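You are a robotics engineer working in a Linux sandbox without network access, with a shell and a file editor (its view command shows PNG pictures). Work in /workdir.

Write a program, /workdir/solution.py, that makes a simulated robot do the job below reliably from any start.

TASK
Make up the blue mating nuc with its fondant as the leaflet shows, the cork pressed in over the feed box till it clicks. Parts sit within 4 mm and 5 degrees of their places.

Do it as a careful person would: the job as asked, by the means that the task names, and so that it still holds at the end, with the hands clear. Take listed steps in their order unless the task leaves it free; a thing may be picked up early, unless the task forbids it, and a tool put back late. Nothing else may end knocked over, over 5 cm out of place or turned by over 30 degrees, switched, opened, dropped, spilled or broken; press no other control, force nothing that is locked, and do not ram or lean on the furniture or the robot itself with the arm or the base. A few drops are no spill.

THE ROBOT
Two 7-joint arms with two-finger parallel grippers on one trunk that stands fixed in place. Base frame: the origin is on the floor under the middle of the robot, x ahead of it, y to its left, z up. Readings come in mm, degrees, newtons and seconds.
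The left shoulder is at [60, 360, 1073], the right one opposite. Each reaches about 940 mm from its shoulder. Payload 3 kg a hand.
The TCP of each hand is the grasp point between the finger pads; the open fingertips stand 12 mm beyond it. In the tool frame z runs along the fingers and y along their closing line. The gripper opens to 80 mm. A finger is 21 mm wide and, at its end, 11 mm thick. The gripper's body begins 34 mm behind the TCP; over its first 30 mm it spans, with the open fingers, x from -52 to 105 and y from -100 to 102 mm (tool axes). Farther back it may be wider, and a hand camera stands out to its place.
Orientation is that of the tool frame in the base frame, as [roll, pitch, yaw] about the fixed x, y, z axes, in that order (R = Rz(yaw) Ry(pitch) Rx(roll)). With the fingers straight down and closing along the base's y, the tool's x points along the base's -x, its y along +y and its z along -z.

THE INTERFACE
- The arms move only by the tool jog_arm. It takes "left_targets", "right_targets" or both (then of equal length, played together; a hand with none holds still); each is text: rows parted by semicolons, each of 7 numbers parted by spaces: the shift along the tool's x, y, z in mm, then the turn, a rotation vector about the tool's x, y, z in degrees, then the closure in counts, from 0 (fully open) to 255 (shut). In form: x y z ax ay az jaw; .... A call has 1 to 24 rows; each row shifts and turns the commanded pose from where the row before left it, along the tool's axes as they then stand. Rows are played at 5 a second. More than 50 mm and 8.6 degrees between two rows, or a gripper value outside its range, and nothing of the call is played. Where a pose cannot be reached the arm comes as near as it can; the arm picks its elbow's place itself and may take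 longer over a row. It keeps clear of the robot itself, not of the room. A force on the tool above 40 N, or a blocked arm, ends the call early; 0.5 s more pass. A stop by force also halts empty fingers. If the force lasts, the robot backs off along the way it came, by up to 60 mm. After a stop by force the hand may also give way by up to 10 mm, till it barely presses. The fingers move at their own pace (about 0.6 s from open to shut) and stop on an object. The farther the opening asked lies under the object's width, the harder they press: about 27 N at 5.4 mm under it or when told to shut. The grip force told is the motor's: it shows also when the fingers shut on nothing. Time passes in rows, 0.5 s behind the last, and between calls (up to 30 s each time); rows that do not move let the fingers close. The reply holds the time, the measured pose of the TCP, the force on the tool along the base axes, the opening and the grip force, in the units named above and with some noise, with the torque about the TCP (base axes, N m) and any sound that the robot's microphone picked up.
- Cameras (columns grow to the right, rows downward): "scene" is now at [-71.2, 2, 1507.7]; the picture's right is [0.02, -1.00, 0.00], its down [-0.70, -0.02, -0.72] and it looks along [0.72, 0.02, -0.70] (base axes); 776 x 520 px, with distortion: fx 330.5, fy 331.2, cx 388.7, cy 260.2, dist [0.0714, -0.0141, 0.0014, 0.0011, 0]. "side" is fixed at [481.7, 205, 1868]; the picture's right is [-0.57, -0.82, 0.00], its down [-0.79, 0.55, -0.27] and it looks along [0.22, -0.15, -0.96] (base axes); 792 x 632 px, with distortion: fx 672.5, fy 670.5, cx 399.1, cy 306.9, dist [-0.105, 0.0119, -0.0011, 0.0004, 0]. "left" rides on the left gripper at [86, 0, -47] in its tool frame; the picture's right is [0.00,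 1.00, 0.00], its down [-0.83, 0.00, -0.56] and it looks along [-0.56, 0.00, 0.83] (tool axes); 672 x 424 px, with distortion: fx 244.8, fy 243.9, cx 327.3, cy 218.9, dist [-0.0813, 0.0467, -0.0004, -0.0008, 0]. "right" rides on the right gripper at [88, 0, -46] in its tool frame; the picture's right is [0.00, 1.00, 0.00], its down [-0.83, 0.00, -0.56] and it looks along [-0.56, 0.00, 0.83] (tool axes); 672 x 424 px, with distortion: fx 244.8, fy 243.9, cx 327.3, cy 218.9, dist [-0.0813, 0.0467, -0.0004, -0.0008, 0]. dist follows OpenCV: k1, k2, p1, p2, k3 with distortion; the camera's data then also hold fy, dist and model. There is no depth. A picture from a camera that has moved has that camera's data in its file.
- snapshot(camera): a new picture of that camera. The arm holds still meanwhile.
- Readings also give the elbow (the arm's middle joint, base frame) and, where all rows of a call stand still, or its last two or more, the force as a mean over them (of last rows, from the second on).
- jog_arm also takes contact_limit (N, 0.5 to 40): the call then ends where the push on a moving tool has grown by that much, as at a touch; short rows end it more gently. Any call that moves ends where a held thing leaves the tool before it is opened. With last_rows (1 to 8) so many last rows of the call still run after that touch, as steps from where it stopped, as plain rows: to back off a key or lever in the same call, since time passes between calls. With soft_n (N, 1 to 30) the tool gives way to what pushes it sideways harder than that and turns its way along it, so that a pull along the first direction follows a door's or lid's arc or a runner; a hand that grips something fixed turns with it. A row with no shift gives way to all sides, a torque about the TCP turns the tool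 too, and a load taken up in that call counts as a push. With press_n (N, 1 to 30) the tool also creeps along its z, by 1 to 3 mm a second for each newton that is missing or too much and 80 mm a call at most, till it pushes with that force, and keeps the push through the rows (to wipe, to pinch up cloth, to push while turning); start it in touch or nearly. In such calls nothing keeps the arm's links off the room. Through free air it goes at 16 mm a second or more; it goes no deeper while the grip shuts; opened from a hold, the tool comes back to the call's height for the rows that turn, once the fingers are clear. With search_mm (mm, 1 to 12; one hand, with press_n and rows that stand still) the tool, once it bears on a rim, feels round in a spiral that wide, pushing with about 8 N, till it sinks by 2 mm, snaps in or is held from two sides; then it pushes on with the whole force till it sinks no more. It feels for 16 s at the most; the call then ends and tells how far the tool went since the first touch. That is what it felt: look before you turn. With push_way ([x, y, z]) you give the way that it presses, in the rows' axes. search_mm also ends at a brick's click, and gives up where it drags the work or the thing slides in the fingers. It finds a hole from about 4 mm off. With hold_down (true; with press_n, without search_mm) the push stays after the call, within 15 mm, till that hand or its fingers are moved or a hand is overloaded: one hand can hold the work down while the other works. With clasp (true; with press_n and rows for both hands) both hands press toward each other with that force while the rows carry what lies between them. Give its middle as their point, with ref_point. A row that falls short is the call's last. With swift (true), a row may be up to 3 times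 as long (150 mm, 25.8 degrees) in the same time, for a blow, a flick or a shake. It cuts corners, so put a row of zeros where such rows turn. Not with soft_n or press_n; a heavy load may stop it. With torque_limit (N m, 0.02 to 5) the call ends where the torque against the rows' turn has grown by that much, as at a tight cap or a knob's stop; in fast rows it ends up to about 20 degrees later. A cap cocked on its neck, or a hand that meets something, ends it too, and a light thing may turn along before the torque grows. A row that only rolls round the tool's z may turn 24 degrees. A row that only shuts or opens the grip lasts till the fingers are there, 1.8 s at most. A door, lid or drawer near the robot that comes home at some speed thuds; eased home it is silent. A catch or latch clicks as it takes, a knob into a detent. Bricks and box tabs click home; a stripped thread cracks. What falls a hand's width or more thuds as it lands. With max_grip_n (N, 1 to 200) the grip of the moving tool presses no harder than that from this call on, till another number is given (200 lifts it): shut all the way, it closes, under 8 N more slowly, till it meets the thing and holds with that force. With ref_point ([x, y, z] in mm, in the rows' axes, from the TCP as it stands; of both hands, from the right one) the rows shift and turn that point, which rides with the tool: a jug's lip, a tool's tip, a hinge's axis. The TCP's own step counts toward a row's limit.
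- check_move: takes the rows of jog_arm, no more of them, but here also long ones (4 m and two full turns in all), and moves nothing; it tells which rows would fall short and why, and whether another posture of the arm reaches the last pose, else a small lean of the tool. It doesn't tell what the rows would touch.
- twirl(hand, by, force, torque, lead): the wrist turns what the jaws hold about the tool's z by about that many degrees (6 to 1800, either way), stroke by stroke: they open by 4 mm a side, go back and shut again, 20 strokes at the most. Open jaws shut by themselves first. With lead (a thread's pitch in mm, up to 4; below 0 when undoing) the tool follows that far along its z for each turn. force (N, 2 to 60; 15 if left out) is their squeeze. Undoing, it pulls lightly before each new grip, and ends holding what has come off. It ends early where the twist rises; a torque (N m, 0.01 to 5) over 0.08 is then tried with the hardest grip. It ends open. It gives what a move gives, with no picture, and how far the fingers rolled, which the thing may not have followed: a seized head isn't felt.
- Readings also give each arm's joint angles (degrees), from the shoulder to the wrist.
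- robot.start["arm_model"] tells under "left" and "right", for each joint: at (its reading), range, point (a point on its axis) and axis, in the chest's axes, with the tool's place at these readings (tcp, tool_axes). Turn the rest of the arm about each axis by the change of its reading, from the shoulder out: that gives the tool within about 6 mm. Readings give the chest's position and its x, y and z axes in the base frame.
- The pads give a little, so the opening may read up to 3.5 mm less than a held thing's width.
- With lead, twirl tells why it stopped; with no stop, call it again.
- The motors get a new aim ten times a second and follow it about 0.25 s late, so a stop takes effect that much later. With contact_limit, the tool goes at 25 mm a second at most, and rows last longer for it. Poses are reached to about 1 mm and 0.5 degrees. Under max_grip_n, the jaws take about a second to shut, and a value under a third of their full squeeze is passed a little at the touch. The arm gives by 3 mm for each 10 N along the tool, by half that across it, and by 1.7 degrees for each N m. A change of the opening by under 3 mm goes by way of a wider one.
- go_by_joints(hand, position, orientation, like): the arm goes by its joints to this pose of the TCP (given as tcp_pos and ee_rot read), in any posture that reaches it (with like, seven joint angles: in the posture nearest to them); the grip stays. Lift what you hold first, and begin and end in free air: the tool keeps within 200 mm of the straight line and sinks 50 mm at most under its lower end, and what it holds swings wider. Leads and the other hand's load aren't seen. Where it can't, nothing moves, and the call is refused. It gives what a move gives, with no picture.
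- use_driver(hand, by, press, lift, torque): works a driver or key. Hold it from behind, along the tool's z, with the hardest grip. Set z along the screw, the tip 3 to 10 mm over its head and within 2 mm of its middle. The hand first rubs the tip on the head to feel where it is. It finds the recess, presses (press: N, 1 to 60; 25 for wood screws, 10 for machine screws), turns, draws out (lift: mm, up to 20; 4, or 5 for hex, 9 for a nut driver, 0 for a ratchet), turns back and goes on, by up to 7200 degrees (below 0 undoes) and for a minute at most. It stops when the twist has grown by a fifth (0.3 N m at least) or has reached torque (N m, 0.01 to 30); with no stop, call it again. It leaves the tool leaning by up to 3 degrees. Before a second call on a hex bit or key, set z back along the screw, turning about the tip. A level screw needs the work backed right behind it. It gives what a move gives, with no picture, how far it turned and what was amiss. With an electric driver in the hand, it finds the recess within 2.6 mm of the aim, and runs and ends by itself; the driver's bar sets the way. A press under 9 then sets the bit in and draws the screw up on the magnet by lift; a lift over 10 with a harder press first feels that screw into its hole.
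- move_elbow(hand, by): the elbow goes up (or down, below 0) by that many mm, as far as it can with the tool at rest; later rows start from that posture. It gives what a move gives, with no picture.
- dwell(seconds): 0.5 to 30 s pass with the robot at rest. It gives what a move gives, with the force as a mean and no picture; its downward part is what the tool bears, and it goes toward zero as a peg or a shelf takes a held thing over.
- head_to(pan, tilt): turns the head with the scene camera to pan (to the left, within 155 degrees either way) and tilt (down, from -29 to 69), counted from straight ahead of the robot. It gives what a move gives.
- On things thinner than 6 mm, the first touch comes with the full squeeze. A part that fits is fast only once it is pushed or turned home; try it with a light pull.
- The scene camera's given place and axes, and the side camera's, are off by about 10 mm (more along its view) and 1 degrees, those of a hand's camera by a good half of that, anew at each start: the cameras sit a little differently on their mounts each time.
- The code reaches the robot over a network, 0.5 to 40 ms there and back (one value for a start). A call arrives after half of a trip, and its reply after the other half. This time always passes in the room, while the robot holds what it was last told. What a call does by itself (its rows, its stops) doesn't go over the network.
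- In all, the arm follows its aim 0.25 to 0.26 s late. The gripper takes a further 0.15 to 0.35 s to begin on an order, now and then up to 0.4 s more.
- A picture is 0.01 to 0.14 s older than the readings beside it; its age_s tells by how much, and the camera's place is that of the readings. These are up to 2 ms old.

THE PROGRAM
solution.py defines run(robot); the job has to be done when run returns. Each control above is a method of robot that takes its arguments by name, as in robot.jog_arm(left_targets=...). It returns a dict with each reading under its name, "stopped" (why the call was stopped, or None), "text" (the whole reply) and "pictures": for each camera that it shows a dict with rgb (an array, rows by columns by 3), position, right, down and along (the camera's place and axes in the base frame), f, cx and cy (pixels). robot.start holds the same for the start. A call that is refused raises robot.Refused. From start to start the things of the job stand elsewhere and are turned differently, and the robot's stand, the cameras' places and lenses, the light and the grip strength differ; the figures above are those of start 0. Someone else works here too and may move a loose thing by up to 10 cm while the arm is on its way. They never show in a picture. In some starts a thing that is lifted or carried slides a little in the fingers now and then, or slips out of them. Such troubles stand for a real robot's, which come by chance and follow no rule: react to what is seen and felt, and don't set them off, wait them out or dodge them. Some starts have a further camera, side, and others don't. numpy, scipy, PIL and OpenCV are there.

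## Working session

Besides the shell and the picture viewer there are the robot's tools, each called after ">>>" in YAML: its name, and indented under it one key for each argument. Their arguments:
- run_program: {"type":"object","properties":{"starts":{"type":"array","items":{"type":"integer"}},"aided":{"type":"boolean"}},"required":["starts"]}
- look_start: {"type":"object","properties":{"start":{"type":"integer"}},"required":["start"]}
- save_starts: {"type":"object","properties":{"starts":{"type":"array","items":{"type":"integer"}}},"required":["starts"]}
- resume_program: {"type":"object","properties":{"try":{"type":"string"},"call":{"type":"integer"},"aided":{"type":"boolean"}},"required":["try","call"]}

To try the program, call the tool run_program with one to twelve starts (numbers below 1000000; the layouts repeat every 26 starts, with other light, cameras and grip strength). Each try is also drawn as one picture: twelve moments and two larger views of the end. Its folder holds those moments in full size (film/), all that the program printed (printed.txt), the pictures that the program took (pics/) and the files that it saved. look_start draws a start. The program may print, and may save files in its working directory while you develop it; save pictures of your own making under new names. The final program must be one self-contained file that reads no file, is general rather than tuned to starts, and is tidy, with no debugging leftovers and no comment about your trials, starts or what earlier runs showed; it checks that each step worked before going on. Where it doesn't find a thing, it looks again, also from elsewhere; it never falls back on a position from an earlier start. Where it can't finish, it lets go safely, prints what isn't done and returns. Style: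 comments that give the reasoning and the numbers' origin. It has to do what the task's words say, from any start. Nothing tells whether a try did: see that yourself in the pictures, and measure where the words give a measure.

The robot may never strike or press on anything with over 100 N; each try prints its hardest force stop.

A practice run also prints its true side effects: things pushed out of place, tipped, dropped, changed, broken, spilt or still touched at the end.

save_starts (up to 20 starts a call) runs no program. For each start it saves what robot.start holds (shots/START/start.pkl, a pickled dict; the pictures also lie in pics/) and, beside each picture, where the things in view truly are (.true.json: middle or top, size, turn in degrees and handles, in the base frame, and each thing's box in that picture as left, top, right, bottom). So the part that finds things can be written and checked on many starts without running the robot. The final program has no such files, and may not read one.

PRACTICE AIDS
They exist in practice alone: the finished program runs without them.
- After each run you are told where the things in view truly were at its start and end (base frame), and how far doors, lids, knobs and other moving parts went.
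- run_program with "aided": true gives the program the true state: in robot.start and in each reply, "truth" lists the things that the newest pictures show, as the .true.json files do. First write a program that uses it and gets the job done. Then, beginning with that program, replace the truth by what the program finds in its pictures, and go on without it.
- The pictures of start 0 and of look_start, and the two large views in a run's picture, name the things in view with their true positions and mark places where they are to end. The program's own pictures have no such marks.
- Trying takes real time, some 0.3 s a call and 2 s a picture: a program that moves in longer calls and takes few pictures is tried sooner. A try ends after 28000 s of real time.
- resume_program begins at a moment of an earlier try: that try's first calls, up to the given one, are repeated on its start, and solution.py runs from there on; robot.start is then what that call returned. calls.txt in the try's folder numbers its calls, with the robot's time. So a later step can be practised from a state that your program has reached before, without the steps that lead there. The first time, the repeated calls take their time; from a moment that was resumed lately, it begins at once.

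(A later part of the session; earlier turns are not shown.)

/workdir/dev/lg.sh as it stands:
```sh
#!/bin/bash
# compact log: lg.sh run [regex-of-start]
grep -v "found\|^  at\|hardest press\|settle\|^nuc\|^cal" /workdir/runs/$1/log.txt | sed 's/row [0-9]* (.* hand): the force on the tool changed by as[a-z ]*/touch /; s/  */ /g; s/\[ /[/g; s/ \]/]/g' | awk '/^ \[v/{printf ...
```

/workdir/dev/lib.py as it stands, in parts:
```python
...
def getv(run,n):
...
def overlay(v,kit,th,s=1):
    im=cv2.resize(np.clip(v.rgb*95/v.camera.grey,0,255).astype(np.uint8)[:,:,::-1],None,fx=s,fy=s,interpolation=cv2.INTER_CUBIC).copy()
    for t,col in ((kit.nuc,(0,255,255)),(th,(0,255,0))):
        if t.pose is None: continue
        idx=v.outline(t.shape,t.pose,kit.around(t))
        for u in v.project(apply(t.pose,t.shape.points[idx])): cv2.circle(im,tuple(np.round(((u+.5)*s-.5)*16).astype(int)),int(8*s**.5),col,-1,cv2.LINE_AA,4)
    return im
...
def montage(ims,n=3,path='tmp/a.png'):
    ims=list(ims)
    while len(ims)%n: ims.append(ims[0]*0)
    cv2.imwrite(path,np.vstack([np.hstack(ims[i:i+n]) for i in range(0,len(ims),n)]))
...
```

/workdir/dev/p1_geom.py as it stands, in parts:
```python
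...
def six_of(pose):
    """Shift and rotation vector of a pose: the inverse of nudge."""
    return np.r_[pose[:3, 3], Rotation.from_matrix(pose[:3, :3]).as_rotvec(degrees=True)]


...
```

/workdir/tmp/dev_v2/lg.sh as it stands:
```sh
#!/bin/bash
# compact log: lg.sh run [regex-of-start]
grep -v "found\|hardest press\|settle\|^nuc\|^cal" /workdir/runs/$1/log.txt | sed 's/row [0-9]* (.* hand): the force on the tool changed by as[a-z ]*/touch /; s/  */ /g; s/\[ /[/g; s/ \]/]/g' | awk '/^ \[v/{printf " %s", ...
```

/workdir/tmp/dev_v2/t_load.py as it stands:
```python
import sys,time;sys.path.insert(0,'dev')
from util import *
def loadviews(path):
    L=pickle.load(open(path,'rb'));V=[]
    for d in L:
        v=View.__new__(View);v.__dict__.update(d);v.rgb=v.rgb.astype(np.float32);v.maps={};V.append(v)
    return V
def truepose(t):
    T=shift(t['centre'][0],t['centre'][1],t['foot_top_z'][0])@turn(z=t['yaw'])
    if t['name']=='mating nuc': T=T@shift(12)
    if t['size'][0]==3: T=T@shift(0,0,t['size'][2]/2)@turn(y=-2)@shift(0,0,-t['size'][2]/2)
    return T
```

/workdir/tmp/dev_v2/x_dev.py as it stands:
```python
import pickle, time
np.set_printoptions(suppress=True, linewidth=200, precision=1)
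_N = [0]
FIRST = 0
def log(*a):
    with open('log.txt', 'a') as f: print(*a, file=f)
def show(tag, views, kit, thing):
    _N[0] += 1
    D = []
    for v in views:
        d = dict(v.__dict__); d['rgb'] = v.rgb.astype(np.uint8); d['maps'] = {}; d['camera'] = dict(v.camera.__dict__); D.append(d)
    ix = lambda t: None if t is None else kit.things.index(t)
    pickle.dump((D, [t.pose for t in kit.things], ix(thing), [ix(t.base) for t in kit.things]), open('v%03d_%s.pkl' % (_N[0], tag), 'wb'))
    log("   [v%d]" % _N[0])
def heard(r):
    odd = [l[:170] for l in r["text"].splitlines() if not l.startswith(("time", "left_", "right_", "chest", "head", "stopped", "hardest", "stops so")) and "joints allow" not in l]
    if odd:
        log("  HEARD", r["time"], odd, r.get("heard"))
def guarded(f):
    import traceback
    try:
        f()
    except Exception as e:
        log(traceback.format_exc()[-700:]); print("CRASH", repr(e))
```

```bash
cd /workdir; cat dev/p2_parts.py
```

```text
# ---------------------------------------------------------------------------
# The kit. Sizes are measured on the parts; each has its origin under its middle.
# ---------------------------------------------------------------------------
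TABLE = 740.0  # height of the bench
FLOOR, RIM = 12.0, 120.0  # heights of the nuc's floor and walls
DOWN = np.diag([-1.0, 1.0, -1.0, 1.0])  # the tool with its fingers down
TIP = 12.0  # the fingertips stand this far beyond the TCP
DEPTH = 20.0  # the fingers take this much of a part: the whole length of their pads

# Places along the nuc, whose x runs from the landing board to the vent.
GATE_X, EXCLUDER_X, FEED_X, VENT_X = -114.0, 32.2, 69.7, 114.0
FRAME_XS = -87.0, -54.0, -21.0, 12.0
HOLE_X = 70.0  # the cork's hole in the inner cover
SLOT_XS = -55.0, 0.0, 55.0  # the slots of the block that holds the three plates
NOTCH_XS = -67.5, -22.5, 22.5, 67.5  # the notches of the stand that holds the frames


def slot(x, half_width, half_length, floor):
    return box((x - half_width, x + half_width), half_length, (floor, 200))


NUC = Shape([box(123, 71, (0, RIM))],
            [slot(0, 105, 55, FLOOR), slot(GATE_X, 2.2, 29.2, 8), slot(VENT_X, 2.2, 39.2, 50),
             slot(EXCLUDER_X, 2.2, 60, FLOOR), slot(GATE_X, 10, 15, 104), slot(VENT_X, 10, 15, 104),
             *(slot(x, 11.2, 64.3, 109) for x in FRAME_XS)],
            plain=[box((-147, -123), 30, (0, 12))])
BLOCK = Shape([box(85, 45, (0, 26))], [slot(x, 2.2, 46, 6) for x in SLOT_XS])
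STAND = Shape([box(90, 66, (0, 112))],
              [slot(0, 91, 54, 20), slot(0, 78, 54, -1), *(slot(x, 11, 67, 108) for x in NOTCH_XS)])
GATE = Shape([box(1.5, 28, (0, 110))], step=2.0)
VENT = Shape([box(1.5, 38, (0, 68))], step=2.0)
EXCLUDER = Shape([box(1.5, 59, (0, 106))], step=3.0)
FEED_BOX = Shape([box(34, 54, (0, 100))], [slot(0, 31.5, 51.5, 4)])
FONDANT = Shape([box(25.2, 20.2, (0.3, 85.2))], step=3.0)  # 52 x 42 x 86; its rounded edges show 0.8 further in
FRAME = Shape([box(10, 63, (84, 94))], plain=[box(6, 52, (0, 84))], step=3.0)
COVER = Shape([box(123, 71, (0, 21))], [slot(0, 113, 61, 5)], rings=[(HOLE_X, 0, 5, 12, 1)])
ROOF = Shape([box(131, 79, (0, 36))], [box(125, 73, (-1, 30))], plain=[box(46, 10, (36, 58))])
# The cork's head is 34 across and 15 high, on a plug 24 across and 5 high.
CORK = Shape(rings=[(0, 0, 20, 17, 1), (0, 0, 5, 17, -1), (0, 0, 0, 12, -1)],
             plain=[box(17 * np.cos(angle), 17 * np.sin(angle), (5, 20)) for angle in np.radians([15, 30, 45, 60, 75])])

# Colours as ranges of hue, saturation and brightness, all taken against the grey bench.
BLUE = (188, 218), (0.28, 1), (0.25, 9)
RED = (-10, 14), (0.45, 1), (0.3, 9)
YELLOW = (37, 52), (0.52, 1), (0.4, 9)
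ORANGE = (13, 32), (0.6, 1), (0.4, 9)
PINE = (28, 42), (0.27, 0.62), (0.7, 9)
TAN = (21, 32), (0.4, 0.66), (0.5, 9)
BROWN = (14, 35), (0.26, 0.72), (0.2, 1.3)
WHITE = (10, 70), (0.035, 0.3), (0.9, 9), (-180, 180), (0, 0.08), (1.7, 9)  # creamy, or neutral where it glares
BLACK = (-180, 180), (0, 0.6), (0, 0.6)
GREY = (-180, 180), (0, 0.12), (0.45, 1.4)


class Grip:
    """A way to pinch a part, with a price for its drawbacks.

    take is the tool's pose in the part's frame as the fingers close, hold its pose once the part hangs from them.
    """

    def __init__(self, take, hold, width, price):
        self.take, self.hold, self.width, self.price = take, hold, width, price


def pinches(point, across, width, most_lean, price=0.0, most_roll=0):
    """Grips from above with the fingertips at point, closing along the heading across.

    The hand may lean about its closing line, which keeps the pads flat on the part. For more
    reach it may also roll the other way; then the part swings in line with the pads as it is lifted.
    """
    grips = []
    for half, lean, roll in itertools.product((90, -90), span(most_lean, 5), span(most_roll, 5)):
        tips = shift(*point) @ turn(z=across + half) @ DOWN
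        rest = turn(y=lean) @ shift(z=-TIP)
        grips.append(Grip(tips @ turn(x=roll) @ rest, tips @ rest, width, price + abs(lean) / 10 + abs(roll) / 3))
    return grips


def plate_grips(shape):
    """Pinches on a plate's top edge; shallow ones, or toward an end, are easier to reach but less sure."""
    end = shape.size[1] / 2 - 13
    return [grip for y in np.linspace(-end, end, 5) for less in (0, 7)
            for grip in pinches((0, y, shape.size[2] - DEPTH + less), 0, 3, 50, abs(y) / 10 + less)]


def lid_presses(top):
    """Presses along the sides and at the ends of the cover or the roof, clear of its rim, hole or handle."""
    spots = [((x, y, top), 0) for x in (-55, 0, 55) for y in (-42, 42)] + [((x, 0, top), 90) for x in (-94, 94)]
    return [grip for point, across in spots for grip in pinches(point, across, 50, 40, norm(point[:2]) / 40)]


class Thing:
    """A thing on the bench. Its pose is None while it is not known; base is the thing that it stands in.

    Some are laid out in a holder, at one of its berths. twins are the turns that leave it the same.
    presses are ways to set the spread fingertips on its top, to slide it.
    """

    def __init__(self, name, shape, colour, grips=(), holder=None, berths=(), twins=2, presses=()):
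        self.name, self.shape, self.colour, self.grips, self.presses = name, shape, colour, grips, presses
        self.holder, self.berths = holder, berths
        self.twins = np.array([turn(z=360 * k / twins) for k in range(twins)])
        self.pose = self.base = None

    @property
    def placed(self):
        return self.base not in (None, self.holder)

    def rides_on(self, other):
        return self.base is not None and (self.base is other or self.base.rides_on(other))

    def nearest_twin(self, pose, like):
        return max(pose @ self.twins, key=lambda twin: np.trace(twin[:3, :3].T @ like[:3, :3]))


class Kit:
    def __init__(self):
        self.nuc = Thing("nuc", NUC, BLUE, twins=1)
        self.block = Thing("slotted block", BLOCK, BROWN)
        self.stand = Thing("frame stand", STAND, BROWN)
        slots, notches = [shift(x, 0, 6) for x in SLOT_XS], [shift(x, 0, 24) for x in NOTCH_XS]
        self.gate = Thing("entrance gate", GATE, RED, plate_grips(GATE), self.block, slots)
        self.vent = Thing("vent screen", VENT, BLACK, plate_grips(VENT), self.block, slots)
        self.excluder = Thing("queen excluder", EXCLUDER, YELLOW, plate_grips(EXCLUDER), self.block, slots)
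        level = FEED_BOX.size[2] - DEPTH
        walls = [((x, 0, level), 0) for x in (-32.7, 32.7)] + [((0, y, level), 90) for y in (-52.7, 52.7)]
        self.feed_box = Thing("feed box", FEED_BOX, ORANGE, pinches((0, 0, level), 0, 68, 30)
                              + [grip for point, across in walls for grip in pinches(point, across, 2.5, 30, 3)])
        # In the feed box there is room for the fingers only beside a block's narrow way, and only above its top.
        grips = pinches((0, 0, 71), 90, 42, 35) + pinches((0, 0, 71), 0, 52, 35, 20)
        presses = pinches((0, 0, 86), 90, 12, 0) + pinches((0, 0, 86), 0, 12, 0)
        self.fondant = [Thing("fondant block", FONDANT, WHITE, grips, presses=presses) for _ in range(2)]
        self.frames = [Thing("comb frame", FRAME, PINE, pinches((0, 0, 80), 0, 20, 20), self.stand, notches)
                       for _ in range(4)]
        rims = [((x, y, 7), 90, abs(x) / 30) for x in span(80, 40) for y in (-66, 66)]
        rims += [((x, 0, 7), 0, 4) for x in (-118, 118)]
        grips = [grip for point, across, price in rims for grip in pinches(point, across, 10, 25, price, 5)]
        self.cover = Thing("inner cover", COVER, PINE, grips, twins=1, presses=lid_presses(5))
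        self.cork = Thing("cork", CORK, TAN, twins=12,
                          grips=[grip for across in range(0, 180, 15) for z in (7, 11)
                                 for grip in pinches((0, 0, z), across, 34, 40, z - 7)])
        grips = [grip for z in (38, 41, 44) for x in span(25, 25)
                 for grip in pinches((x, 0, z), 90, 20, 25, (z - 38) / 2 + abs(x) / 8, 10)]
        self.roof = Thing("roof", ROOF, WHITE, grips, presses=lid_presses(36))
        # The most conspicuous come first: what is found helps to rule out look-alikes.
        self.things = [self.nuc, self.roof, self.cover, *self.frames, self.stand, self.feed_box,
                       self.excluder, self.gate, self.block, self.vent, *self.fondant, self.cork]

    @property
    def known(self):
        return [thing for thing in self.things if thing.pose is not None]

    def around(self, *but):
        """The (pose, boxes) of all known things but the given ones."""
        return [(thing.pose, thing.shape.boxes) for thing in self.known if thing not in but]

    def relocate(self, thing, pose):
        """Give a thing a new pose; what stands in it goes along."""
        if thing.pose is not None:
            pose = thing.nearest_twin(pose, thing.pose)
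            for rider in self.known:
                if rider.rides_on(thing):
                    rider.pose = pose @ inverse(thing.pose) @ rider.pose
        thing.pose = pose

    @property
    def cruise(self):
        """A height that clears everything, even with a load that has slid in the fingers."""
        tops = [apply(thing.pose, corners([thing.shape.bounds]))[:, 2].max() for thing in self.known]
        return max([TABLE + RIM, *tops]) + 35
```

```bash
cd /workdir; ls runs/021_start130 runs/021_start130/pics | head -80; grep -n "vent screen\|STOP\|found" runs/021_start130/log.txt | tail -50 | cut -c1-220
```

```text
runs/021_start130:
calls.txt
film
film.png
log.txt
pics
printed.txt
solution.py
v001_stock.pkl
v002_take.pkl
v003_take.pkl
v004_hold.pkl
v005_done.pkl
v006_take.pkl
v007_take.pkl
v008_hold.pkl
v009_done.pkl
v010_take.pkl
v011_take.pkl
v012_stock.pkl
v013_stock.pkl
v014_stock.pkl
v015_stock.pkl
v016_stock.pkl
v017_stock.pkl
v018_stock.pkl

runs/021_start130/pics:
000_left.json
000_left.png
000_right.json
000_right.png
000_scene.json
000_scene.png
000_side.json
000_side.png
004_left.json
004_left.png
008_right.json
008_right.png
012_left.json
012_left.png
015_left.json
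015_left.png
017_left.json
017_left.png
021_right.json
021_right.png
024_right.json
024_right.png
026_right.json
026_right.png
030_left.json
030_left.png
033_left.json
033_left.png
044_left.json
044_left.png
045_right.json
045_right.png
053_left.json
053_left.png
054_right.json
054_right.png
060_left.json
060_left.png
062_left.json
062_left.png
073_left.json
073_left.png
074_right.json
074_right.png
084_left.json
084_left.png
085_right.json
085_right.png
089_right.json
089_right.png
091_right.json
091_right.png
151:  found fondant block [ 644.5 -284.5   62.4] 0.86
152:  found cork [ 702.9 -149.2   20. ] 0.93
154:TROUBLE vent screen no hand gets at the vent screen t 200.9
157:  found nuc [647.2  13.4 -91.7] 0.83
158:  found roof [857.3 320.2  87.1] 0.75
159:  found inner cover [ 867.1 -250.5   96.1] 0.93
160:  found comb frame [659.7 253.3  93. ] 0.95
161:  found comb frame [655.  343.6  92.8] 0.79
162:  found comb frame [657.1 297.4  93. ] 0.82
163:  found comb frame [652.2 387.6  92.8] 0.69
164:  found frame stand [655.8 321.5  93.3] 1.19
165:  found feed box [ 607.4 -190.7   88.2] 0.78
166:  found queen excluder [815.8  85.6  99.3] 0.81
167:  found slotted block [824.1  30.8  99.6] 0.92
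168:  found vent screen [833.2 -23.   99.6] 0.77
169:  found fondant block [ 617.3 -367.8   15.8] 0.85
170:  found fondant block [ 644.4 -284.5   62.5] 0.84
171:  found cork [ 702.8 -149.1   20. ] 0.9
173:TROUBLE vent screen no hand gets at the vent screen t 207.3
176:  found nuc [647.2  13.4 -91.6] 0.83
177:  found roof [857.2 320.2  87.1] 0.75
178:  found inner cover [ 867.1 -250.6   96.1] 0.92
179:  found comb frame [659.8 253.3  93. ] 0.95
180:  found comb frame [655.  343.5  92.8] 0.8
181:  found comb frame [657.1 297.4  93. ] 0.81
182:  found comb frame [652.2 387.6  92.8] 0.69
183:  found frame stand [655.9 321.6  93.2] 1.19
184:  found feed box [ 607.4 -190.7   88.2] 0.79
185:  found queen excluder [815.9  85.2  99.3] 0.8
186:  found slotted block [824.1  30.7  99.6] 0.92
187:  found vent screen [833.1 -23.3  99.6] 0.76
188:  found fondant block [ 617.3 -367.8   15.9] 0.84
189:  found fondant block [ 644.5 -284.6   62.4] 0.86
190:  found cork [ 702.9 -149.2   20. ] 0.97
192:TROUBLE vent screen no hand gets at the vent screen t 213.7
195:  found nuc [647.2  13.4 -91.6] 0.81
196:  found roof [857.3 320.2  87.1] 0.74
197:  found inner cover [ 867.1 -250.6   96.1] 0.92
198:  found comb frame [659.8 253.3  93. ] 0.94
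199:  found comb frame [655.  343.6  92.9] 0.77
200:  found comb frame [657.1 297.4  93. ] 0.84
201:  found comb frame [652.3 387.7  92.8] 0.7
202:  found frame stand [655.8 321.7  93.2] 1.22
203:  found feed box [ 607.4 -190.7   88.2] 0.78
204:  found queen excluder [815.9  85.4  99.3] 0.8
205:  found slotted block [824.1  30.7  99.6] 0.94
206:  found vent screen [833.1 -23.3  99.5] 0.75
207:  found fondant block [ 617.4 -367.8   15.8] 0.84
208:  found fondant block [ 644.5 -284.6   62.3] 0.86
209:  found cork [ 702.8 -149.1   20. ] 0.93
```

```bash
cd /workdir; cat dev/p4_robot.py; cat dev/lib.py dev/x_dev.py
```

```text
# ---------------------------------------------------------------------------
# The arms
# ---------------------------------------------------------------------------
# The hand camera in the tool frame, from the robot's data sheet.
CAMERA = shift(87, 0, -47) @ turn(y=-34.25) @ turn(z=90)


class Trouble(Exception):
    """A step did not go as planned."""


def tool(point, yaw, lean=0.0):
    """Tool pose with the fingers down, then tipped toward the camera's side. At yaw 0 the camera is nearest the robot."""
    return shift(*point) @ turn(z=yaw) @ DOWN @ turn(y=lean)


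def camera_at(eye, yaw, lean):
    """Tool pose that puts the camera at eye. It looks straight down at a lean of 34 degrees."""
    pose = tool([0, 0, 0], yaw, lean)
    return shift(*(eye - apply(pose, CAMERA[:3, 3]))) @ pose


def hand_boxes(width):
    """Fingers, body and camera of a hand in its tool frame (data sheet; the fingers thicken upward)."""
    half = width / 2
    finger = [box(10.5, (half, half + thick), heights)
              for thick, heights in ((12, (4, TIP)), (16, (-6, 4)), (21, (-20, -6)), (27, (-34, -20)))]
    body = [box(25, 102, (-46, -34)), box((-43, 38), 72, (-46, -38)), box(33, 102, (-46, -38)),
            box((-53, 49), 72, (-100, -45)), box(41, 102, (-100, -45)),
            box((72, 105), 18, (-70, -44)), box((0, 95), 15, (-110, -60)), box(55, 55, (-210, -100))]
    return np.array(finger + [np.sort(b * [1, -1, 1], 0) for b in finger] + body)


HAND = corners(hand_boxes(80))


class Rig:
    """The robot with its latest readings."""

    def __init__(self, robot):
        self.robot, self.last = robot, robot.start
        self.left, self.right = Arm(self, "left", 1), Arm(self, "right", -1)
        self.left.other, self.right.other = self.right, self.left
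        self.arms = self.left, self.right
        self.clicks = 0

    def nearest(self, pose):
        return min(self.arms, key=lambda arm: norm((arm.pose - pose)[:3, 3]))

    def jog(self, **arguments):
        """Play rows; False if they were stopped."""
        self.last = self.robot.jog_arm(**arguments)
        self.clicks += any(sound in str(self.last.get("heard")) for sound in ("click", "snap"))
        heard(self.last, arguments)  # dev
        return not self.last["stopped"]


class Arm:
    def __init__(self, rig, side, sign):
        self.rig, self.side, self.sign = rig, side, sign
        self.shoulder = np.array([60.0, 360.0 * sign, 1073.0])
        self.camera = Camera()
        self.aim = self.pose  # rows count from the commanded pose, so it is tracked here
        self.opening = 80.0  # as commanded; 0 squeezes

    def reading(self, name):
        return self.rig.last[f"{self.side}_{name}"]

    @property
    def pose(self):
        pose = shift(*self.reading("tcp_pos"))
        pose[:3, :3] = Rotation.from_euler("xyz", self.reading("ee_rot"), degrees=True).as_matrix()
        return pose

    @property
    def width(self):
        return self.reading("gripper_width")

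    @property
    def holding(self):
        """Shut on nothing the fingers read 0, on the thinnest part 1.4."""
        return self.opening == 0 and self.width > 0.7

    def wrist(self, poses):
        """The yaw at which the wrist is in the middle of its 328 degrees, and how far the poses are turned from it."""
        away = poses[..., :3, 3] - self.shoulder
        centre = np.degrees(np.arctan2(away[..., 1], away[..., 0])) - 45 * self.sign
        yaw = np.degrees(np.arctan2(-poses[..., 1, 0] - poses[..., 0, 1], poses[..., 1, 1] - poses[..., 0, 0]))
        return centre, wrap(yaw - centre)

    def wrist_point(self, poses):
        """The last joint's axis is met 207 behind the TCP, and the wrist lies 88 beside that point (arm_model)."""
        ahead = poses[..., :3, 2]
        flange = poses[..., :3, 3] - 207 * ahead
        inward = self.shoulder - flange
        inward = inward - (inward * ahead).sum(-1, keepdims=True) * ahead
        return flange + 88 * inward / np.linalg.norm(inward, axis=-1, keepdims=True)

    def forearm(self, pose):
        """The wrist's housing and the forearm's end as (pose, boxes); the forearm rises toward the elbow."""
        wrist = self.wrist_point(pose)
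        way = self.shoulder + 100 * UP - wrist
        return shift(*wrist), np.array([box(60, 60, 66) + way * along / norm(way) for along in (0, 110)])

    def strain(self, poses):
        """0 for a pose within easy reach, a few points near the arm's limits, infinite beyond them.

        The straight arm spans 719 from shoulder to wrist.
        """
        stretch = np.linalg.norm(self.wrist_point(poses) - self.shoulder, axis=-1)
        roll = np.abs(self.wrist(poses)[1])
        beyond = (stretch > 712) | (roll > 155) | (poses[..., 2, 2] > -0.45)
        return np.where(beyond, np.inf, np.maximum(0, stretch - 680) / 6 + np.maximum(0, roll - 120) / 12)

    def drawn_in(self, pose, reach):
        """The pose, moved level toward the shoulder till it is within reach of it."""
        away = (pose[:3, 3] - self.shoulder) * [1, 1, 0]
        return shift(*-away * max(0.0, 1 - reach / norm(away))) @ pose

    def eased(self, pose):
        """The pose, drawn in till the arm reaches it with ease."""
        return min((self.drawn_in(pose, reach) for reach in range(900, 500, -15)), key=lambda near: max(2, self.strain(near)))

    def tidy_elbow(self):
        """Raise an elbow that hangs sideways while the upper arm leans back: reaching out so would turn the shoulder over."""
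        for _ in range(2):
            lean, twist = self.reading("joint angles")[1:3]
            if lean < 0 and abs(twist) > 30:
                self.rig.last = self.rig.robot.move_elbow(hand=self.side, by=400)
                self.aim = self.pose
                log("  elbow", np.round(self.reading("joint angles")))  # dev

    def coordinates(self, pose):
        """Position, tilt from straight down, and yaw counted the way round that the wrist can turn."""
        yaw = sum(self.wrist(pose))
        # The tilt turns along with the yaw, which keeps a held thing upright all the way.
        return np.r_[pose[:3, 3], six_of(turn(z=-yaw) @ pose @ DOWN)[3:5], yaw]

    def path(self, goals, step):
        """Poses from the present aim through the goals, within the limits of a row (50 mm, 8.6 degrees)."""
        poses = [self.aim]
        for goal in goals:
            a, b = self.coordinates(poses[-1]), self.coordinates(goal)
            count = int(np.ceil(max(norm((b - a)[:3]) / step, norm((b - a)[3:]) / 8) - 1e-6))
            poses += [shift(*v[:3]) @ turn(z=v[5]) @ turn(*v[3:5]) @ DOWN for v in np.linspace(a, b, count + 1)[1:]]
        return poses

    def go(self, *goals, step=45.0, rest=1, **options):
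        """Move through the goals and stand still for rest rows. False if the move was stopped."""
        poses = self.path(goals, step)
        poses += poses[-1:] * rest
        jaw = round(255 * (1 - self.opening / 80))
        rows = [" ".join(f"{v:.3f}" for v in six_of(inverse(a) @ b)) + f" {jaw}" for a, b in zip(poses, poses[1:])]
        through = all(self.rig.jog(**{f"{self.side}_targets": ";".join(rows[first:first + 24])}, **options)
                      for first in range(0, len(rows), 24))
        if not through:  # dev
            log("  STOP", self.side, self.rig.last["stopped"].split(";")[0][11:70], self.pose[:3, 3], "goal", poses[-1][:3, 3], self.reading("ft_force"))  # dev
        # A stop, a push by force or a row out of reach leaves the commanded pose about where the tool is.
        as_told = through and "press_n" not in options and "out of reach" not in self.rig.last["text"]
        self.aim = poses[-1] if as_told else self.pose
        return through

    def shift_to(self, goal, point=(0, 0, 0), **options):
        """Move by what the readings say is left till a point of the tool is where goal puts it.

        The arm wanders up to 3 mm from its aim, but slowly, so over a short way this is exact to its 1 mm steps.
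        """
        aim = shift(*(apply(self.aim, point) + apply(goal, point) - apply(self.pose, point)))
        aim[:3, :3] = goal[:3, :3]
        return self.go(aim @ shift(*-np.array(point, float)), **options)

    def settle(self, goal, point=(0, 0, 0), slack=(0.7, 0.7, 0.7), axes=np.eye(3)):
        """Correct till that point is within slack along the axes, or as near as a few tries get."""
        for _ in range(6):
            miss = (apply(goal, point) - apply(self.pose, point)) @ axes
            if np.all(np.abs(miss) <= slack):
                break
            self.shift_to(goal, point, rest=2)
        if _ > 2:  # dev
            log("  settle", _, miss, six_of(self.pose @ inverse(goal))[3:])  # dev
        if norm(miss) > 4:
            raise Trouble("the arm does not get there")

    def set_opening(self, opening):
        self.opening = opening
        self.go(rest=2)

    def snapshot(self):
        picture = self.rig.robot.snapshot(camera=self.side)["pictures"][self.side]
        # Of its own hand the camera sees only the fingers and the front of the body.
        screens = [(self.pose, hand_boxes(self.width)[:9]), (self.other.pose, hand_boxes(self.other.width))]
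        view = View(picture, self.camera, screens)
        # The TCP's reading places the camera more truly than the picture's own data do.
        view.told[:3, 3] = self.pose[:3, 3] + view.told[:3, :3] @ CAMERA[:3, :3].T @ CAMERA[:3, 3]
        return view
# usage: v.py run_dir n [n...]  -> tmp/a.png with overlays
exec(open('dev/t_load.py').read())
for f in ['p1_geom','p2_parts','p3_vision','p4_robot','p5_find','p6_plan']: exec(open(f'dev/{f}.py').read())
def getv(run,n):
    D,P,k,*B=pickle.load(open((glob.glob(f'runs/{run}*/v{int(n):03d}_*.pkl')+glob.glob(f'runs/{run}*/v{int(n):02d}_*.pkl'))[0],'rb'));V=[]
    for d in D:
        v=View.__new__(View);v.__dict__.update(d);v.rgb=v.rgb.astype(np.float32);c=Camera();c.__dict__.update(d['camera']);v.camera=c;V.append(v)
    kit=Kit()
    if int(run[:3])<=20: kit.things[10],kit.things[11]=kit.things[11],kit.things[10]
    for t,p in zip(kit.things,P): t.pose=p
    if B:
        for t,b in zip(kit.things,B[0]): t.base=None if b is None else kit.things[b]
    th=kit.things[k]
    if int(run[:3])<=20: kit.things[10],kit.things[11]=kit.things[11],kit.things[10]
    return V,kit,th
def overlay(v,kit,th,s=1):
    im=cv2.resize(np.clip(v.rgb*95/v.camera.grey,0,255).astype(np.uint8)[:,:,::-1],None,fx=s,fy=s,interpolation=cv2.INTER_CUBIC).copy()
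    for t,col in ((kit.nuc,(0,255,255)),(th,(0,255,0))):
        if t.pose is None: continue
        idx=v.outline(t.shape,t.pose,kit.around(t))
        for u in v.project(apply(t.pose,t.shape.points[idx])): cv2.circle(im,tuple(np.round(((u+.5)*s-.5)*16).astype(int)),int(8*s**.5),col,-1,cv2.LINE_AA,4)
    return im
def crop(v,kit,th,s=5,w=60,dots=True):
    c=v.project(apply(th.pose,th.shape.middle)).astype(int)
    im=overlay(v,kit,th,s) if dots else cv2.resize(np.clip(v.rgb*95/v.camera.grey,0,255).astype(np.uint8)[:,:,::-1],None,fx=s,fy=s,interpolation=cv2.INTER_CUBIC)
    im=cv2.copyMakeBorder(im,w*s,w*s,w*s,w*s,0)
    return im[c[1]*s:(c[1]+2*w)*s,c[0]*s:(c[0]+2*w)*s]
def montage(ims,n=3,path='tmp/a.png'):
    ims=list(ims)
    while len(ims)%n: ims.append(ims[0]*0)
    cv2.imwrite(path,np.vstack([np.hstack(ims[i:i+n]) for i in range(0,len(ims),n)]))
log=lambda *a: None
import pickle, time
np.set_printoptions(suppress=True, linewidth=200, precision=1)
_N = [0, 0]
FIRST = 0
def log(*a):
    with open('log.txt', 'a') as f: print(*a, file=f)
def show(tag, views, kit, thing):
    _N[0] += 1
    D = []
    for v in views:
        d = dict(v.__dict__); d['rgb'] = v.rgb.astype(np.uint8); d['maps'] = {}; d['camera'] = dict(v.camera.__dict__); D.append(d)
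    ix = lambda t: None if t is None else kit.things.index(t)
    pickle.dump((D, [t.pose for t in kit.things], ix(thing), [ix(t.base) for t in kit.things]), open('v%03d_%s.pkl' % (_N[0], tag), 'wb'))
    log("   [v%d]" % _N[0])
def heard(r, arguments):
    _N[1] += 1
    odd = [l[:170] for l in r["text"].splitlines() if not l.startswith(("time", "left_", "right_", "chest", "head", "stopped", "hardest", "stops so")) and "joints allow" not in l]
    if odd:
        log("  HEARD", r["time"], odd, r.get("heard"))
def guarded(f):
    import traceback
    try:
        f()
    except Exception as e:
        log(traceback.format_exc()[-700:]); print("CRASH", repr(e))
```

```bash
cd /workdir; export OMP_NUM_THREADS=1; cat > tmp/v1.py <<'E'
exec(open('dev/lib.py').read())
ims=[]
for n in (10,11):
    V,kit,th=getv('021_start130',n)
    ims.append(cv2.resize(overlay(V[0],kit,th,2),None,fx=0.7,fy=0.7))
    print([ (t.name,six_of(t.pose).round(1)) for t in (kit.block,kit.vent,kit.excluder)])
montage(ims,2)
E
python3 tmp/v1.py; grep -n "" runs/021_start130/calls.txt | sed -n 88,98p | cut -c1-250; ls runs/021_start130/film
```

```text
[('slotted block', array([824.8,  30.7, 739.9,   0. ,   0. ,  99.6])), ('vent screen', array([833.9, -23.3, 745.9,  -1.4,   1.2,  99.6])), ('queen excluder', array([817.1,  82.4, 745.2,   0.2,   0. ,  98.3]))]
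[('slotted block', array([824.4,  30.6, 739.9,   0. ,   0. ,  99.7])), ('vent screen', array([833.5, -23.4, 745.9,  -1.4,   1.2,  99.6])), ('queen excluder', array([816.6,  82.2, 745.2,   0.2,   0. ,  98.3]))]
88:88 199.9 s jog_arm
89:89 199.9 s snapshot
90:90 200.9 s jog_arm
91:91 200.9 s snapshot
92:92 206.3 s jog_arm
93:93 206.4 s snapshot
94:94 207.3 s jog_arm
95:95 207.3 s snapshot
96:96 212.7 s jog_arm
97:97 212.7 s snapshot
98:98 213.7 s jog_arm
00_0s.png
01_12s.png
02_25s.png
03_77s.png
04_89s.png
05_101s.png
06_119s.png
07_133s.png
08_153s.png
09_182s.png
10_206s.png
11_229s.png
```

View /workdir/tmp/a.png

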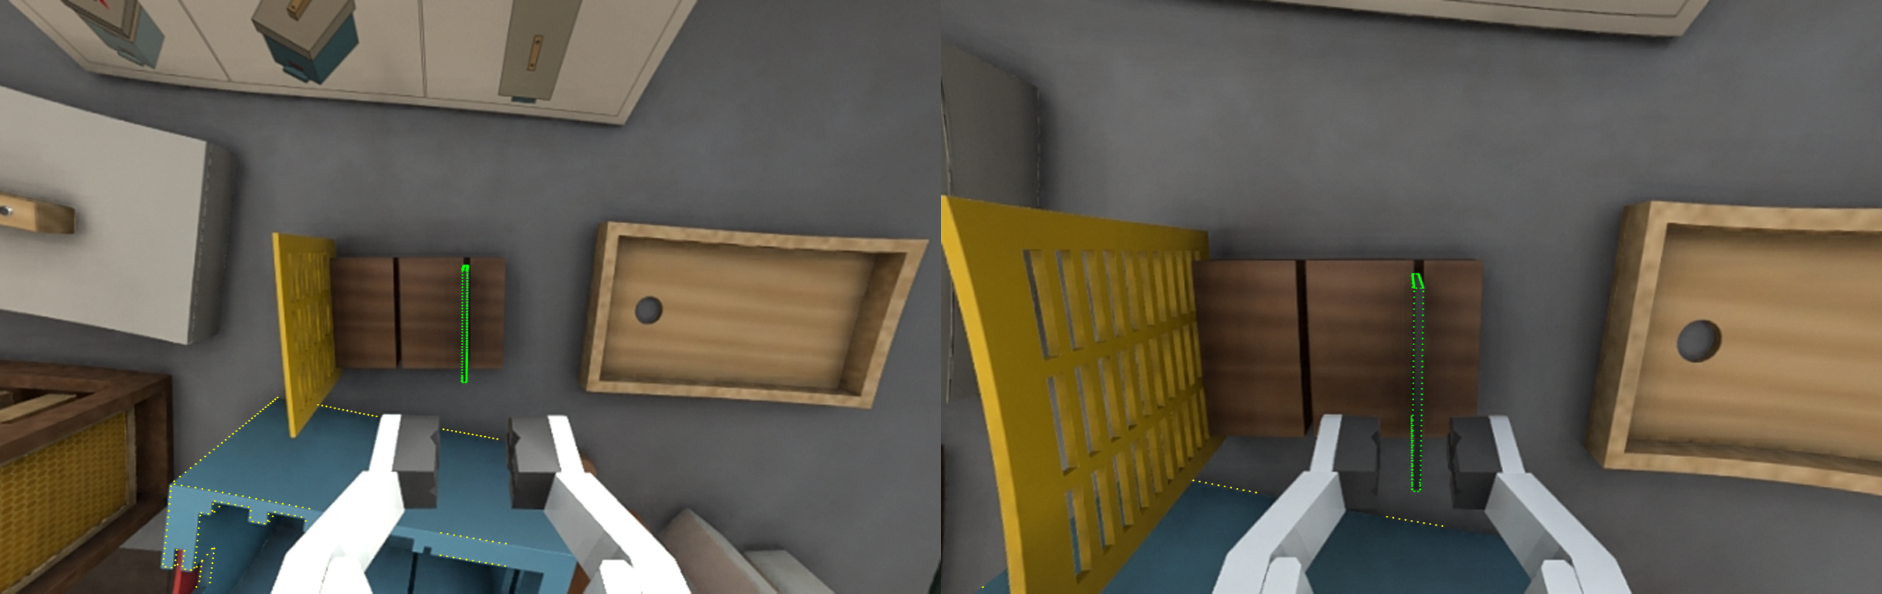

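```bash
cd /workdir; export OMP_NUM_THREADS=1; dev/lg.sh 021_start136 | grep -v "^ see\|^ fits" | tail -42 | cut -c1-200; grep "found" runs/021_start136/log.txt | tail -4;  grep -h "TROUBLE\|relay\|slide\|unsure" runs/021*/log.txt | cut -c1-150 | awk '{print $1,$2,$3,$4,$5,$6,$7,$8,$9,$10}' | sed 's/ t [0-9.]*//' | grep TROUBLE | sort | uniq -c
```

```text
 plan left [644. 167.8 856. 0. 0. -170.9] open 36 price 3.9 [v48]
 grip 19.2 30.0 [0.4, 0.1, 0.0]
 held [-0.4 0.1 -0.4 -1.6 -0.1 -0.2] 0.84
 down 16.5 [0.3 -0.7 16.8] [-0.1, 0.4, -0.5] 19.2
 placed [0.1 0.4 -0.2 0.1 -0.3 -0.] 0.98 [v51]
STEP inner cover t 534.6
 plan right [786.6 -428.1 759. 0. 0. -89.5] open 26 price 0.8 [v52]
 grip 9.8 29.8 [-0.1, -1.2, -0.7]
 held [-0.2 0. 0.3 0.1 -0.6 0.1] 0.84
 STOP right touch [699.1 -70.6 878.6] goal [699.3 -69.4 881.3] [-0.1, 1.2, 0.3]
 down 0.0 [-0.3 0.7 -0.5] [-0.1, 1.2, 0.3] 9.8
 placed [-1.1 0.4 0. 0.2 0.1 0.3] 0.9 [v55]
STEP cork t 577.0
 plan right [625. -491.4 759. 0. 0. 50.] open 50 price 0.0 [v56]
TROUBLE cork the cork is not where it was t 583.2 [v58]
 plan right [625.4 -490.8 759. 0. 0. -40.] open 50 price 0.0 [v59]
 grip 32.8 30.1 [-1.0, 0.9, -0.7]
 held [0. -0. 0.1 -0. 0. -0.] 0.48
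 HEARD 630.3 ['heard: snap'] snap
 STOP right touch [632.8 -138.6 877.9] goal [631.9 -138.4 876.9] [0.0, 0.8, 1.0]
 down 0.0 [-0.1 0.4 -0.8] [0.0, 0.8, 1.0] 32.8
 placed [0.5 -0.7 -0.8 0.4 0.1 -0.] 0.8 [v62]
 STOP right touch [633.2 -138.9 891.1] goal [633.1 -138.8 888.2] [0.3, -0.1, 0.6]
 pressed -0.9 [-6.0, -3.4, 16.1] 1
 placed [0.5 -0.5 -1.3 0.3 0.1 0.] 0.91 [v63]
STEP roof t 647.8
 slide left [-4.3 29.7 0.] [845. 176.8 787.6 0. 15. -188.2]
 STOP left touch [845.3 177.2 790.2] goal [844. 174.3 782.1] [0.4, -0.3, 0.3] [v64]
 slide left [-4.3 29.7 0.] [838.6 177. 787.6 -0. 15. -188.2]
 STOP left touch [839.4 176.8 790.3] goal [842. 175.9 788.6] [0.2, -0.1, 0.7] [v65]
 slide left [-4.4 29.7 0.] [831.9 177.3 787.8 0. 10. -188.5]
 STOP left touch [830.7 177.2 789.6] goal [833.3 177.4 785.9] [0.1, 0.7, -0.4] [v66]
 plan left [867.1 171.7 795.8 10. 0. -97.9] open 36 price 11.6 [v67]
 grip 21.2 30.1 [1.9, -0.2, 3.0]
 STOP left row 8 (left hand): the held thing left the tool [805.6 103.4 973.9] goal [631.6 -71. 957.] [-1.7, -0.7, -0.9]
TROUBLE roof the part slipped out t 741.8 [v69]
 slide left [-4.4 29.7 0.] [842.5 174.4 787.6 0. 15. -188.4]
 STOP left touch [842. 175.5 790.6] goal [840.3 175.4 778.7] [0.1, -0.6, -0.1] [v70]
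 slide left [-4.5 29.7 0.] [836.8 174.7 787.8 -0. 10. -188.6]
 STOP left touch [836.4 175.5 789.8] goal [839.3 176. 788.8] [-0.3, -0.2, 0.0] [v71]
 slide left [-4.6 29.6 0.] [830. 175. 787.8 0. 10. -188.8]
 STOP left touch [830.1 176.3 789.6] goal [832.8 176.1 787.5] [0.8, -0.7, -0.5] [v72]
  found nuc [631.7 -71.2 -90.9] 0.67
  found roof [867.9 168.   81.3] 0.67
  found frame stand [632.6 235.5  99.8] 0.64
  found slotted block [806.6 -89.4  93.4] 0.71
      3 TROUBLE cork the cork is not where it was t
      1 TROUBLE entrance gate it does not go in
      1 TROUBLE queen excluder the fondant block is not where it
      1 TROUBLE roof the part slipped out  
      1 TROUBLE roof the roof is not where it was t
      6 TROUBLE vent screen no hand gets at the vent screen
      1 TROUBLE vent screen the fingers met something 
```

View /workdir/runs/021_start136/film.png

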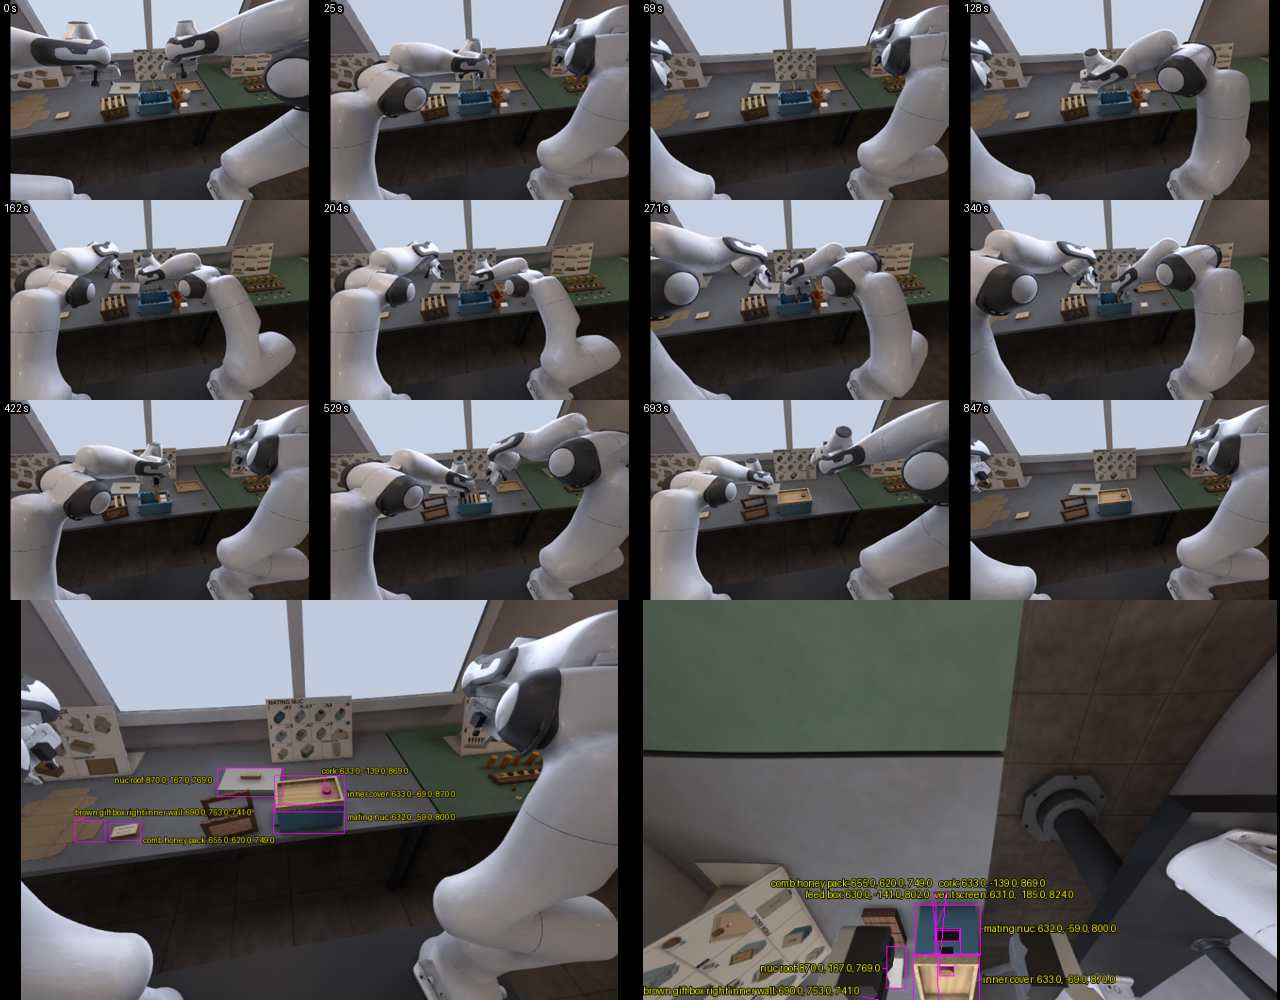

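```bash
cd /workdir; export OMP_NUM_THREADS=1; awk '/STEP roof/{p=1} p' runs/021_start136/log.txt | grep -v "found \(nuc\|frame\|slotted\)" | cut -c1-200 | head -60; grep -n " 6[4-9][0-9]\.. s\| 7[0-4][0-9]\.. s" runs/021_start136/calls.txt | awk -F: '{printf "%s; ", $2}'; grep -h -B1 -A3 "^ slide" runs/02[01]*/log.txt | grep -A3 "slide.*787\|slide.*78[0-9]\.[0-9] " | grep "slide\|found roof" | head -30
```

```text
STEP roof t 647.8
 slide left [-4.3 29.7  0. ] [ 845.   176.8  787.6    0.    15.  -188.2]
  at left 653.2 [ 845.  177.  818.    0.   15. -188.] [  16.   60.   -4.   68.    3.   38. -176.]
  STOP left row 10 (left hand): the force on the tool changed by as muc [845.3 177.2 790.2] goal [844.  174.3 782.1] [0.4, -0.3, 0.3]
  at left 669.0 [ 654.  280. 1112.    0.   34. -180.] [  17.   -5.   -9.  132.  -14.   20. -161.]
  at right 673.2 [ 654. -280. 1112.    0.   34.  180.] [   6.   -5.    2.  131.  -11.   20. -163.]
  found roof [883.2 170.6  81.8] 0.64
   [v64]
 slide left [-4.3 29.7  0. ] [ 838.6  177.   787.6   -0.    15.  -188.2]
  at left 680.6 [ 839.  177.  818.   -0.   15. -188.] [  16.   58.   -3.   72.    2.   35. -175.]
  STOP left row 10 (left hand): the force on the tool changed by as muc [839.4 176.8 790.3] goal [842.  175.9 788.6] [0.2, -0.1, 0.7]
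  at left 695.3 [ 654.  280. 1112.    0.   34. -180.] [  16.   -5.   -9.  131.  -13.   21. -162.]
  at right 696.3 [ 654. -280. 1112.    0.   34.  180.] [   6.   -5.    2.  131.  -11.   21. -163.]
  found roof [875.5 170.8  81.5] 0.62
   [v65]
 slide left [-4.4 29.7  0. ] [ 831.9  177.3  787.8    0.    10.  -188.5]
  at left 703.3 [ 832.  177.  818.    0.   10. -189.] [  14.   59.   -2.   68.    1.   44. -176.]
  STOP left row 8 (left hand): the force on the tool changed by as much [830.7 177.2 789.6] goal [833.3 177.4 785.9] [0.1, 0.7, -0.4]
  at left 717.8 [ 654.  280. 1112.    0.   34. -180.] [  17.   -5.  -10.  132.  -14.   21. -161.]
  at right 718.7 [ 654. -280. 1112.    0.   34.  180.] [   6.   -5.    2.  131.  -11.   21. -163.]
  found roof [869.2 171.4  82.1] 0.57
   [v66]
 plan left [867.1 171.7 795.8  10.    0.  -97.9] open 36 price 11.6
  at left 727.5 [867. 172. 972.  10.   0. -98.] [ 16.  60.  -6.  42.   6.  68. -86.]
   [v67]
  see roof [-0.4 -2.4 -0.1] 1.0
   [v68]
  see roof [-0.3 -0.3  0.1] 0.98
 grip 21.2 30.1 [1.9, -0.2, 3.0]
  at right 739.7 [ 620. -660. 1060.    0.    0.   90.] [ -16.   16.  -14.   99.    4.   65. -121.]
  STOP left row 8 (left hand): the held thing left the tool [805.6 103.4 973.9] goal [631.6 -71.  957. ] [-1.7, -0.7, -0.9]
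TROUBLE roof the part slipped out t 741.8
  at left 746.9 [ 654.  280. 1112.    0.   34. -180.] [  18.   -6.  -11.  131.  -16.   21. -160.]
  at right 750.5 [ 654. -280. 1112.    0.   34.  180.] [   6.   -6.    2.  132.  -12.   20. -163.]
  found roof [887.1 167.8  81.6] 0.64
   [v69]
 slide left [-4.4 29.7  0. ] [ 842.5  174.4  787.6    0.    15.  -188.4]
  at left 758.1 [ 843.  174.  818.    0.   15. -188.] [  17.   59.   -4.   69.    3.   37. -176.]
  settle 3 [-0.1 -0.6  0.4] [ 0.1 -0.2 -0.2]
  STOP left row 8 (left hand): the force on the tool changed by as much [842.  175.5 790.6] goal [840.3 175.4 778.7] [0.1, -0.6, -0.1]
  at left 774.8 [ 654.  280. 1112.    0.   34. -180.] [  18.   -5.  -10.  131.  -15.   21. -160.]
  at right 775.8 [ 654. -280. 1112.    0.   34.  180.] [   6.   -6.    2.  132.  -12.   21. -163.]
  found roof [880.4 168.1  81.4] 0.67
   [v70]
 slide left [-4.5 29.7  0. ] [ 836.8  174.7  787.8   -0.    10.  -188.6]
  at left 787.4 [ 837.  175.  818.   -0.   10. -189.] [  16.   60.   -3.   66.    2.   44. -176.]
  STOP left row 10 (left hand): the force on the tool changed by as muc [836.4 175.5 789.8] goal [839.3 176.  788.8] [-0.3, -0.2, 0.0]
  at left 803.2 [ 654.  280. 1112.    0.   34. -180.] [  15.   -5.   -8.  132.  -14.   21. -161.]
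  at right 804.2 [ 654. -280. 1112.    0.   34.  180.] [   6.   -6.    2.  132.  -12.   21. -163.]
  found roof [873.5 168.2  81.2] 0.6
   [v71]
 slide left [-4.6 29.6  0. ] [ 830.   175.   787.8    0.    10.  -188.8]
  at left 816.0 [ 830.  175.  818.    0.   10. -189.] [  15.   58.   -1.   69.    0.   43. -175.]
  STOP left row 9 (left hand): the force on the tool changed by as much [830.1 176.3 789.6] goal [832.8 176.1 787.5] [0.8, -0.7, -0.5]
  at left 831.6 [ 654.  280. 1112.    0.   34. -180.] [  13.   -5.   -6.  131.  -13.   21. -162.]
  at right 832.6 [ 654. -280. 1112.    0.   34.  180.] [   6.   -6.    2.  132.  -12.   21. -163.]
  found roof [867.9 168.   81.3] 0.67
   [v72]
  at left 843.7 [ 620.  660. 1060.    0.    0.  -90.] [ -10.   18.  -20.   98.    6.   66. -122.]
  at right 847.2 [ 620. -660. 1060.    0.    0.   90.] [ -16.   16.  -14.  100.    4.   65. -121.]
393 640.3 s jog_arm; 394 641.4 s jog_arm; 395 642.5 s jog_arm; 396 643.6 s jog_arm; 397 645.4 s jog_arm; 398 646.7 s jog_arm; 399 647.8 s jog_arm; 400 647.9 s snapshot; 401 647.9 s snapshot; 402 653.2 s jog_arm; 403 654.4 s jog_arm; 404 655.5 s jog_arm; 405 658.0 s jog_arm; 406 659.3 s jog_arm; 407 664.0 s jog_arm; 408 665.0 s jog_arm; 409 666.5 s jog_arm; 410 669.0 s jog_arm; 411 669.1 s snapshot; 412 673.2 s jog_arm; 413 673.2 s snapshot; 414 680.6 s jog_arm; 415 681.7 s jog_arm; 416 684.3 s jog_arm; 417 685.6 s jog_arm; 418 690.3 s jog_arm; 419 691.3 s jog_arm; 420 692.8 s jog_arm; 421 695.3 s jog_arm; 422 695.3 s snapshot; 423 696.3 s jog_arm; 424 696.3 s snapshot; 425 703.3 s jog_arm; 426 704.5 s jog_arm; 427 706.7 s jog_arm; 428 708.0 s jog_arm; 429 712.8 s jog_arm; 430 713.7 s jog_arm; 431 715.2 s jog_arm; 432 717.8 s jog_arm; 433 717.8 s snapshot; 434 718.7 s jog_arm; 435 718.8 s snapshot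; 436 727.5 s jog_arm; 437 727.5 s snapshot; 438 729.8 s jog_arm; 439 729.8 s snapshot; 440 732.4 s jog_arm; 441 733.5 s jog_arm; 442 734.8 s jog_arm; 443 736.2 s jog_arm; 444 739.7 s jog_arm; 445 741.8 s jog_arm; 446 743.1 s jog_arm; 447 746.9 s jog_arm; 448 746.9 s snapshot;  slide left [-4.3 29.7  0. ] [ 845.   176.8  787.6    0.    15.  -188.2]
 slide left [-4.3 29.7  0. ] [ 838.6  177.   787.6   -0.    15.  -188.2]
 slide left [-4.4 29.7  0. ] [ 831.9  177.3  787.8    0.    10.  -188.5]
 slide left [-4.4 29.7  0. ] [ 842.5  174.4  787.6    0.    15.  -188.4]
 slide left [-4.5 29.7  0. ] [ 836.8  174.7  787.8   -0.    10.  -188.6]
 slide left [-4.6 29.6  0. ] [ 830.   175.   787.8    0.    10.  -188.8]
```

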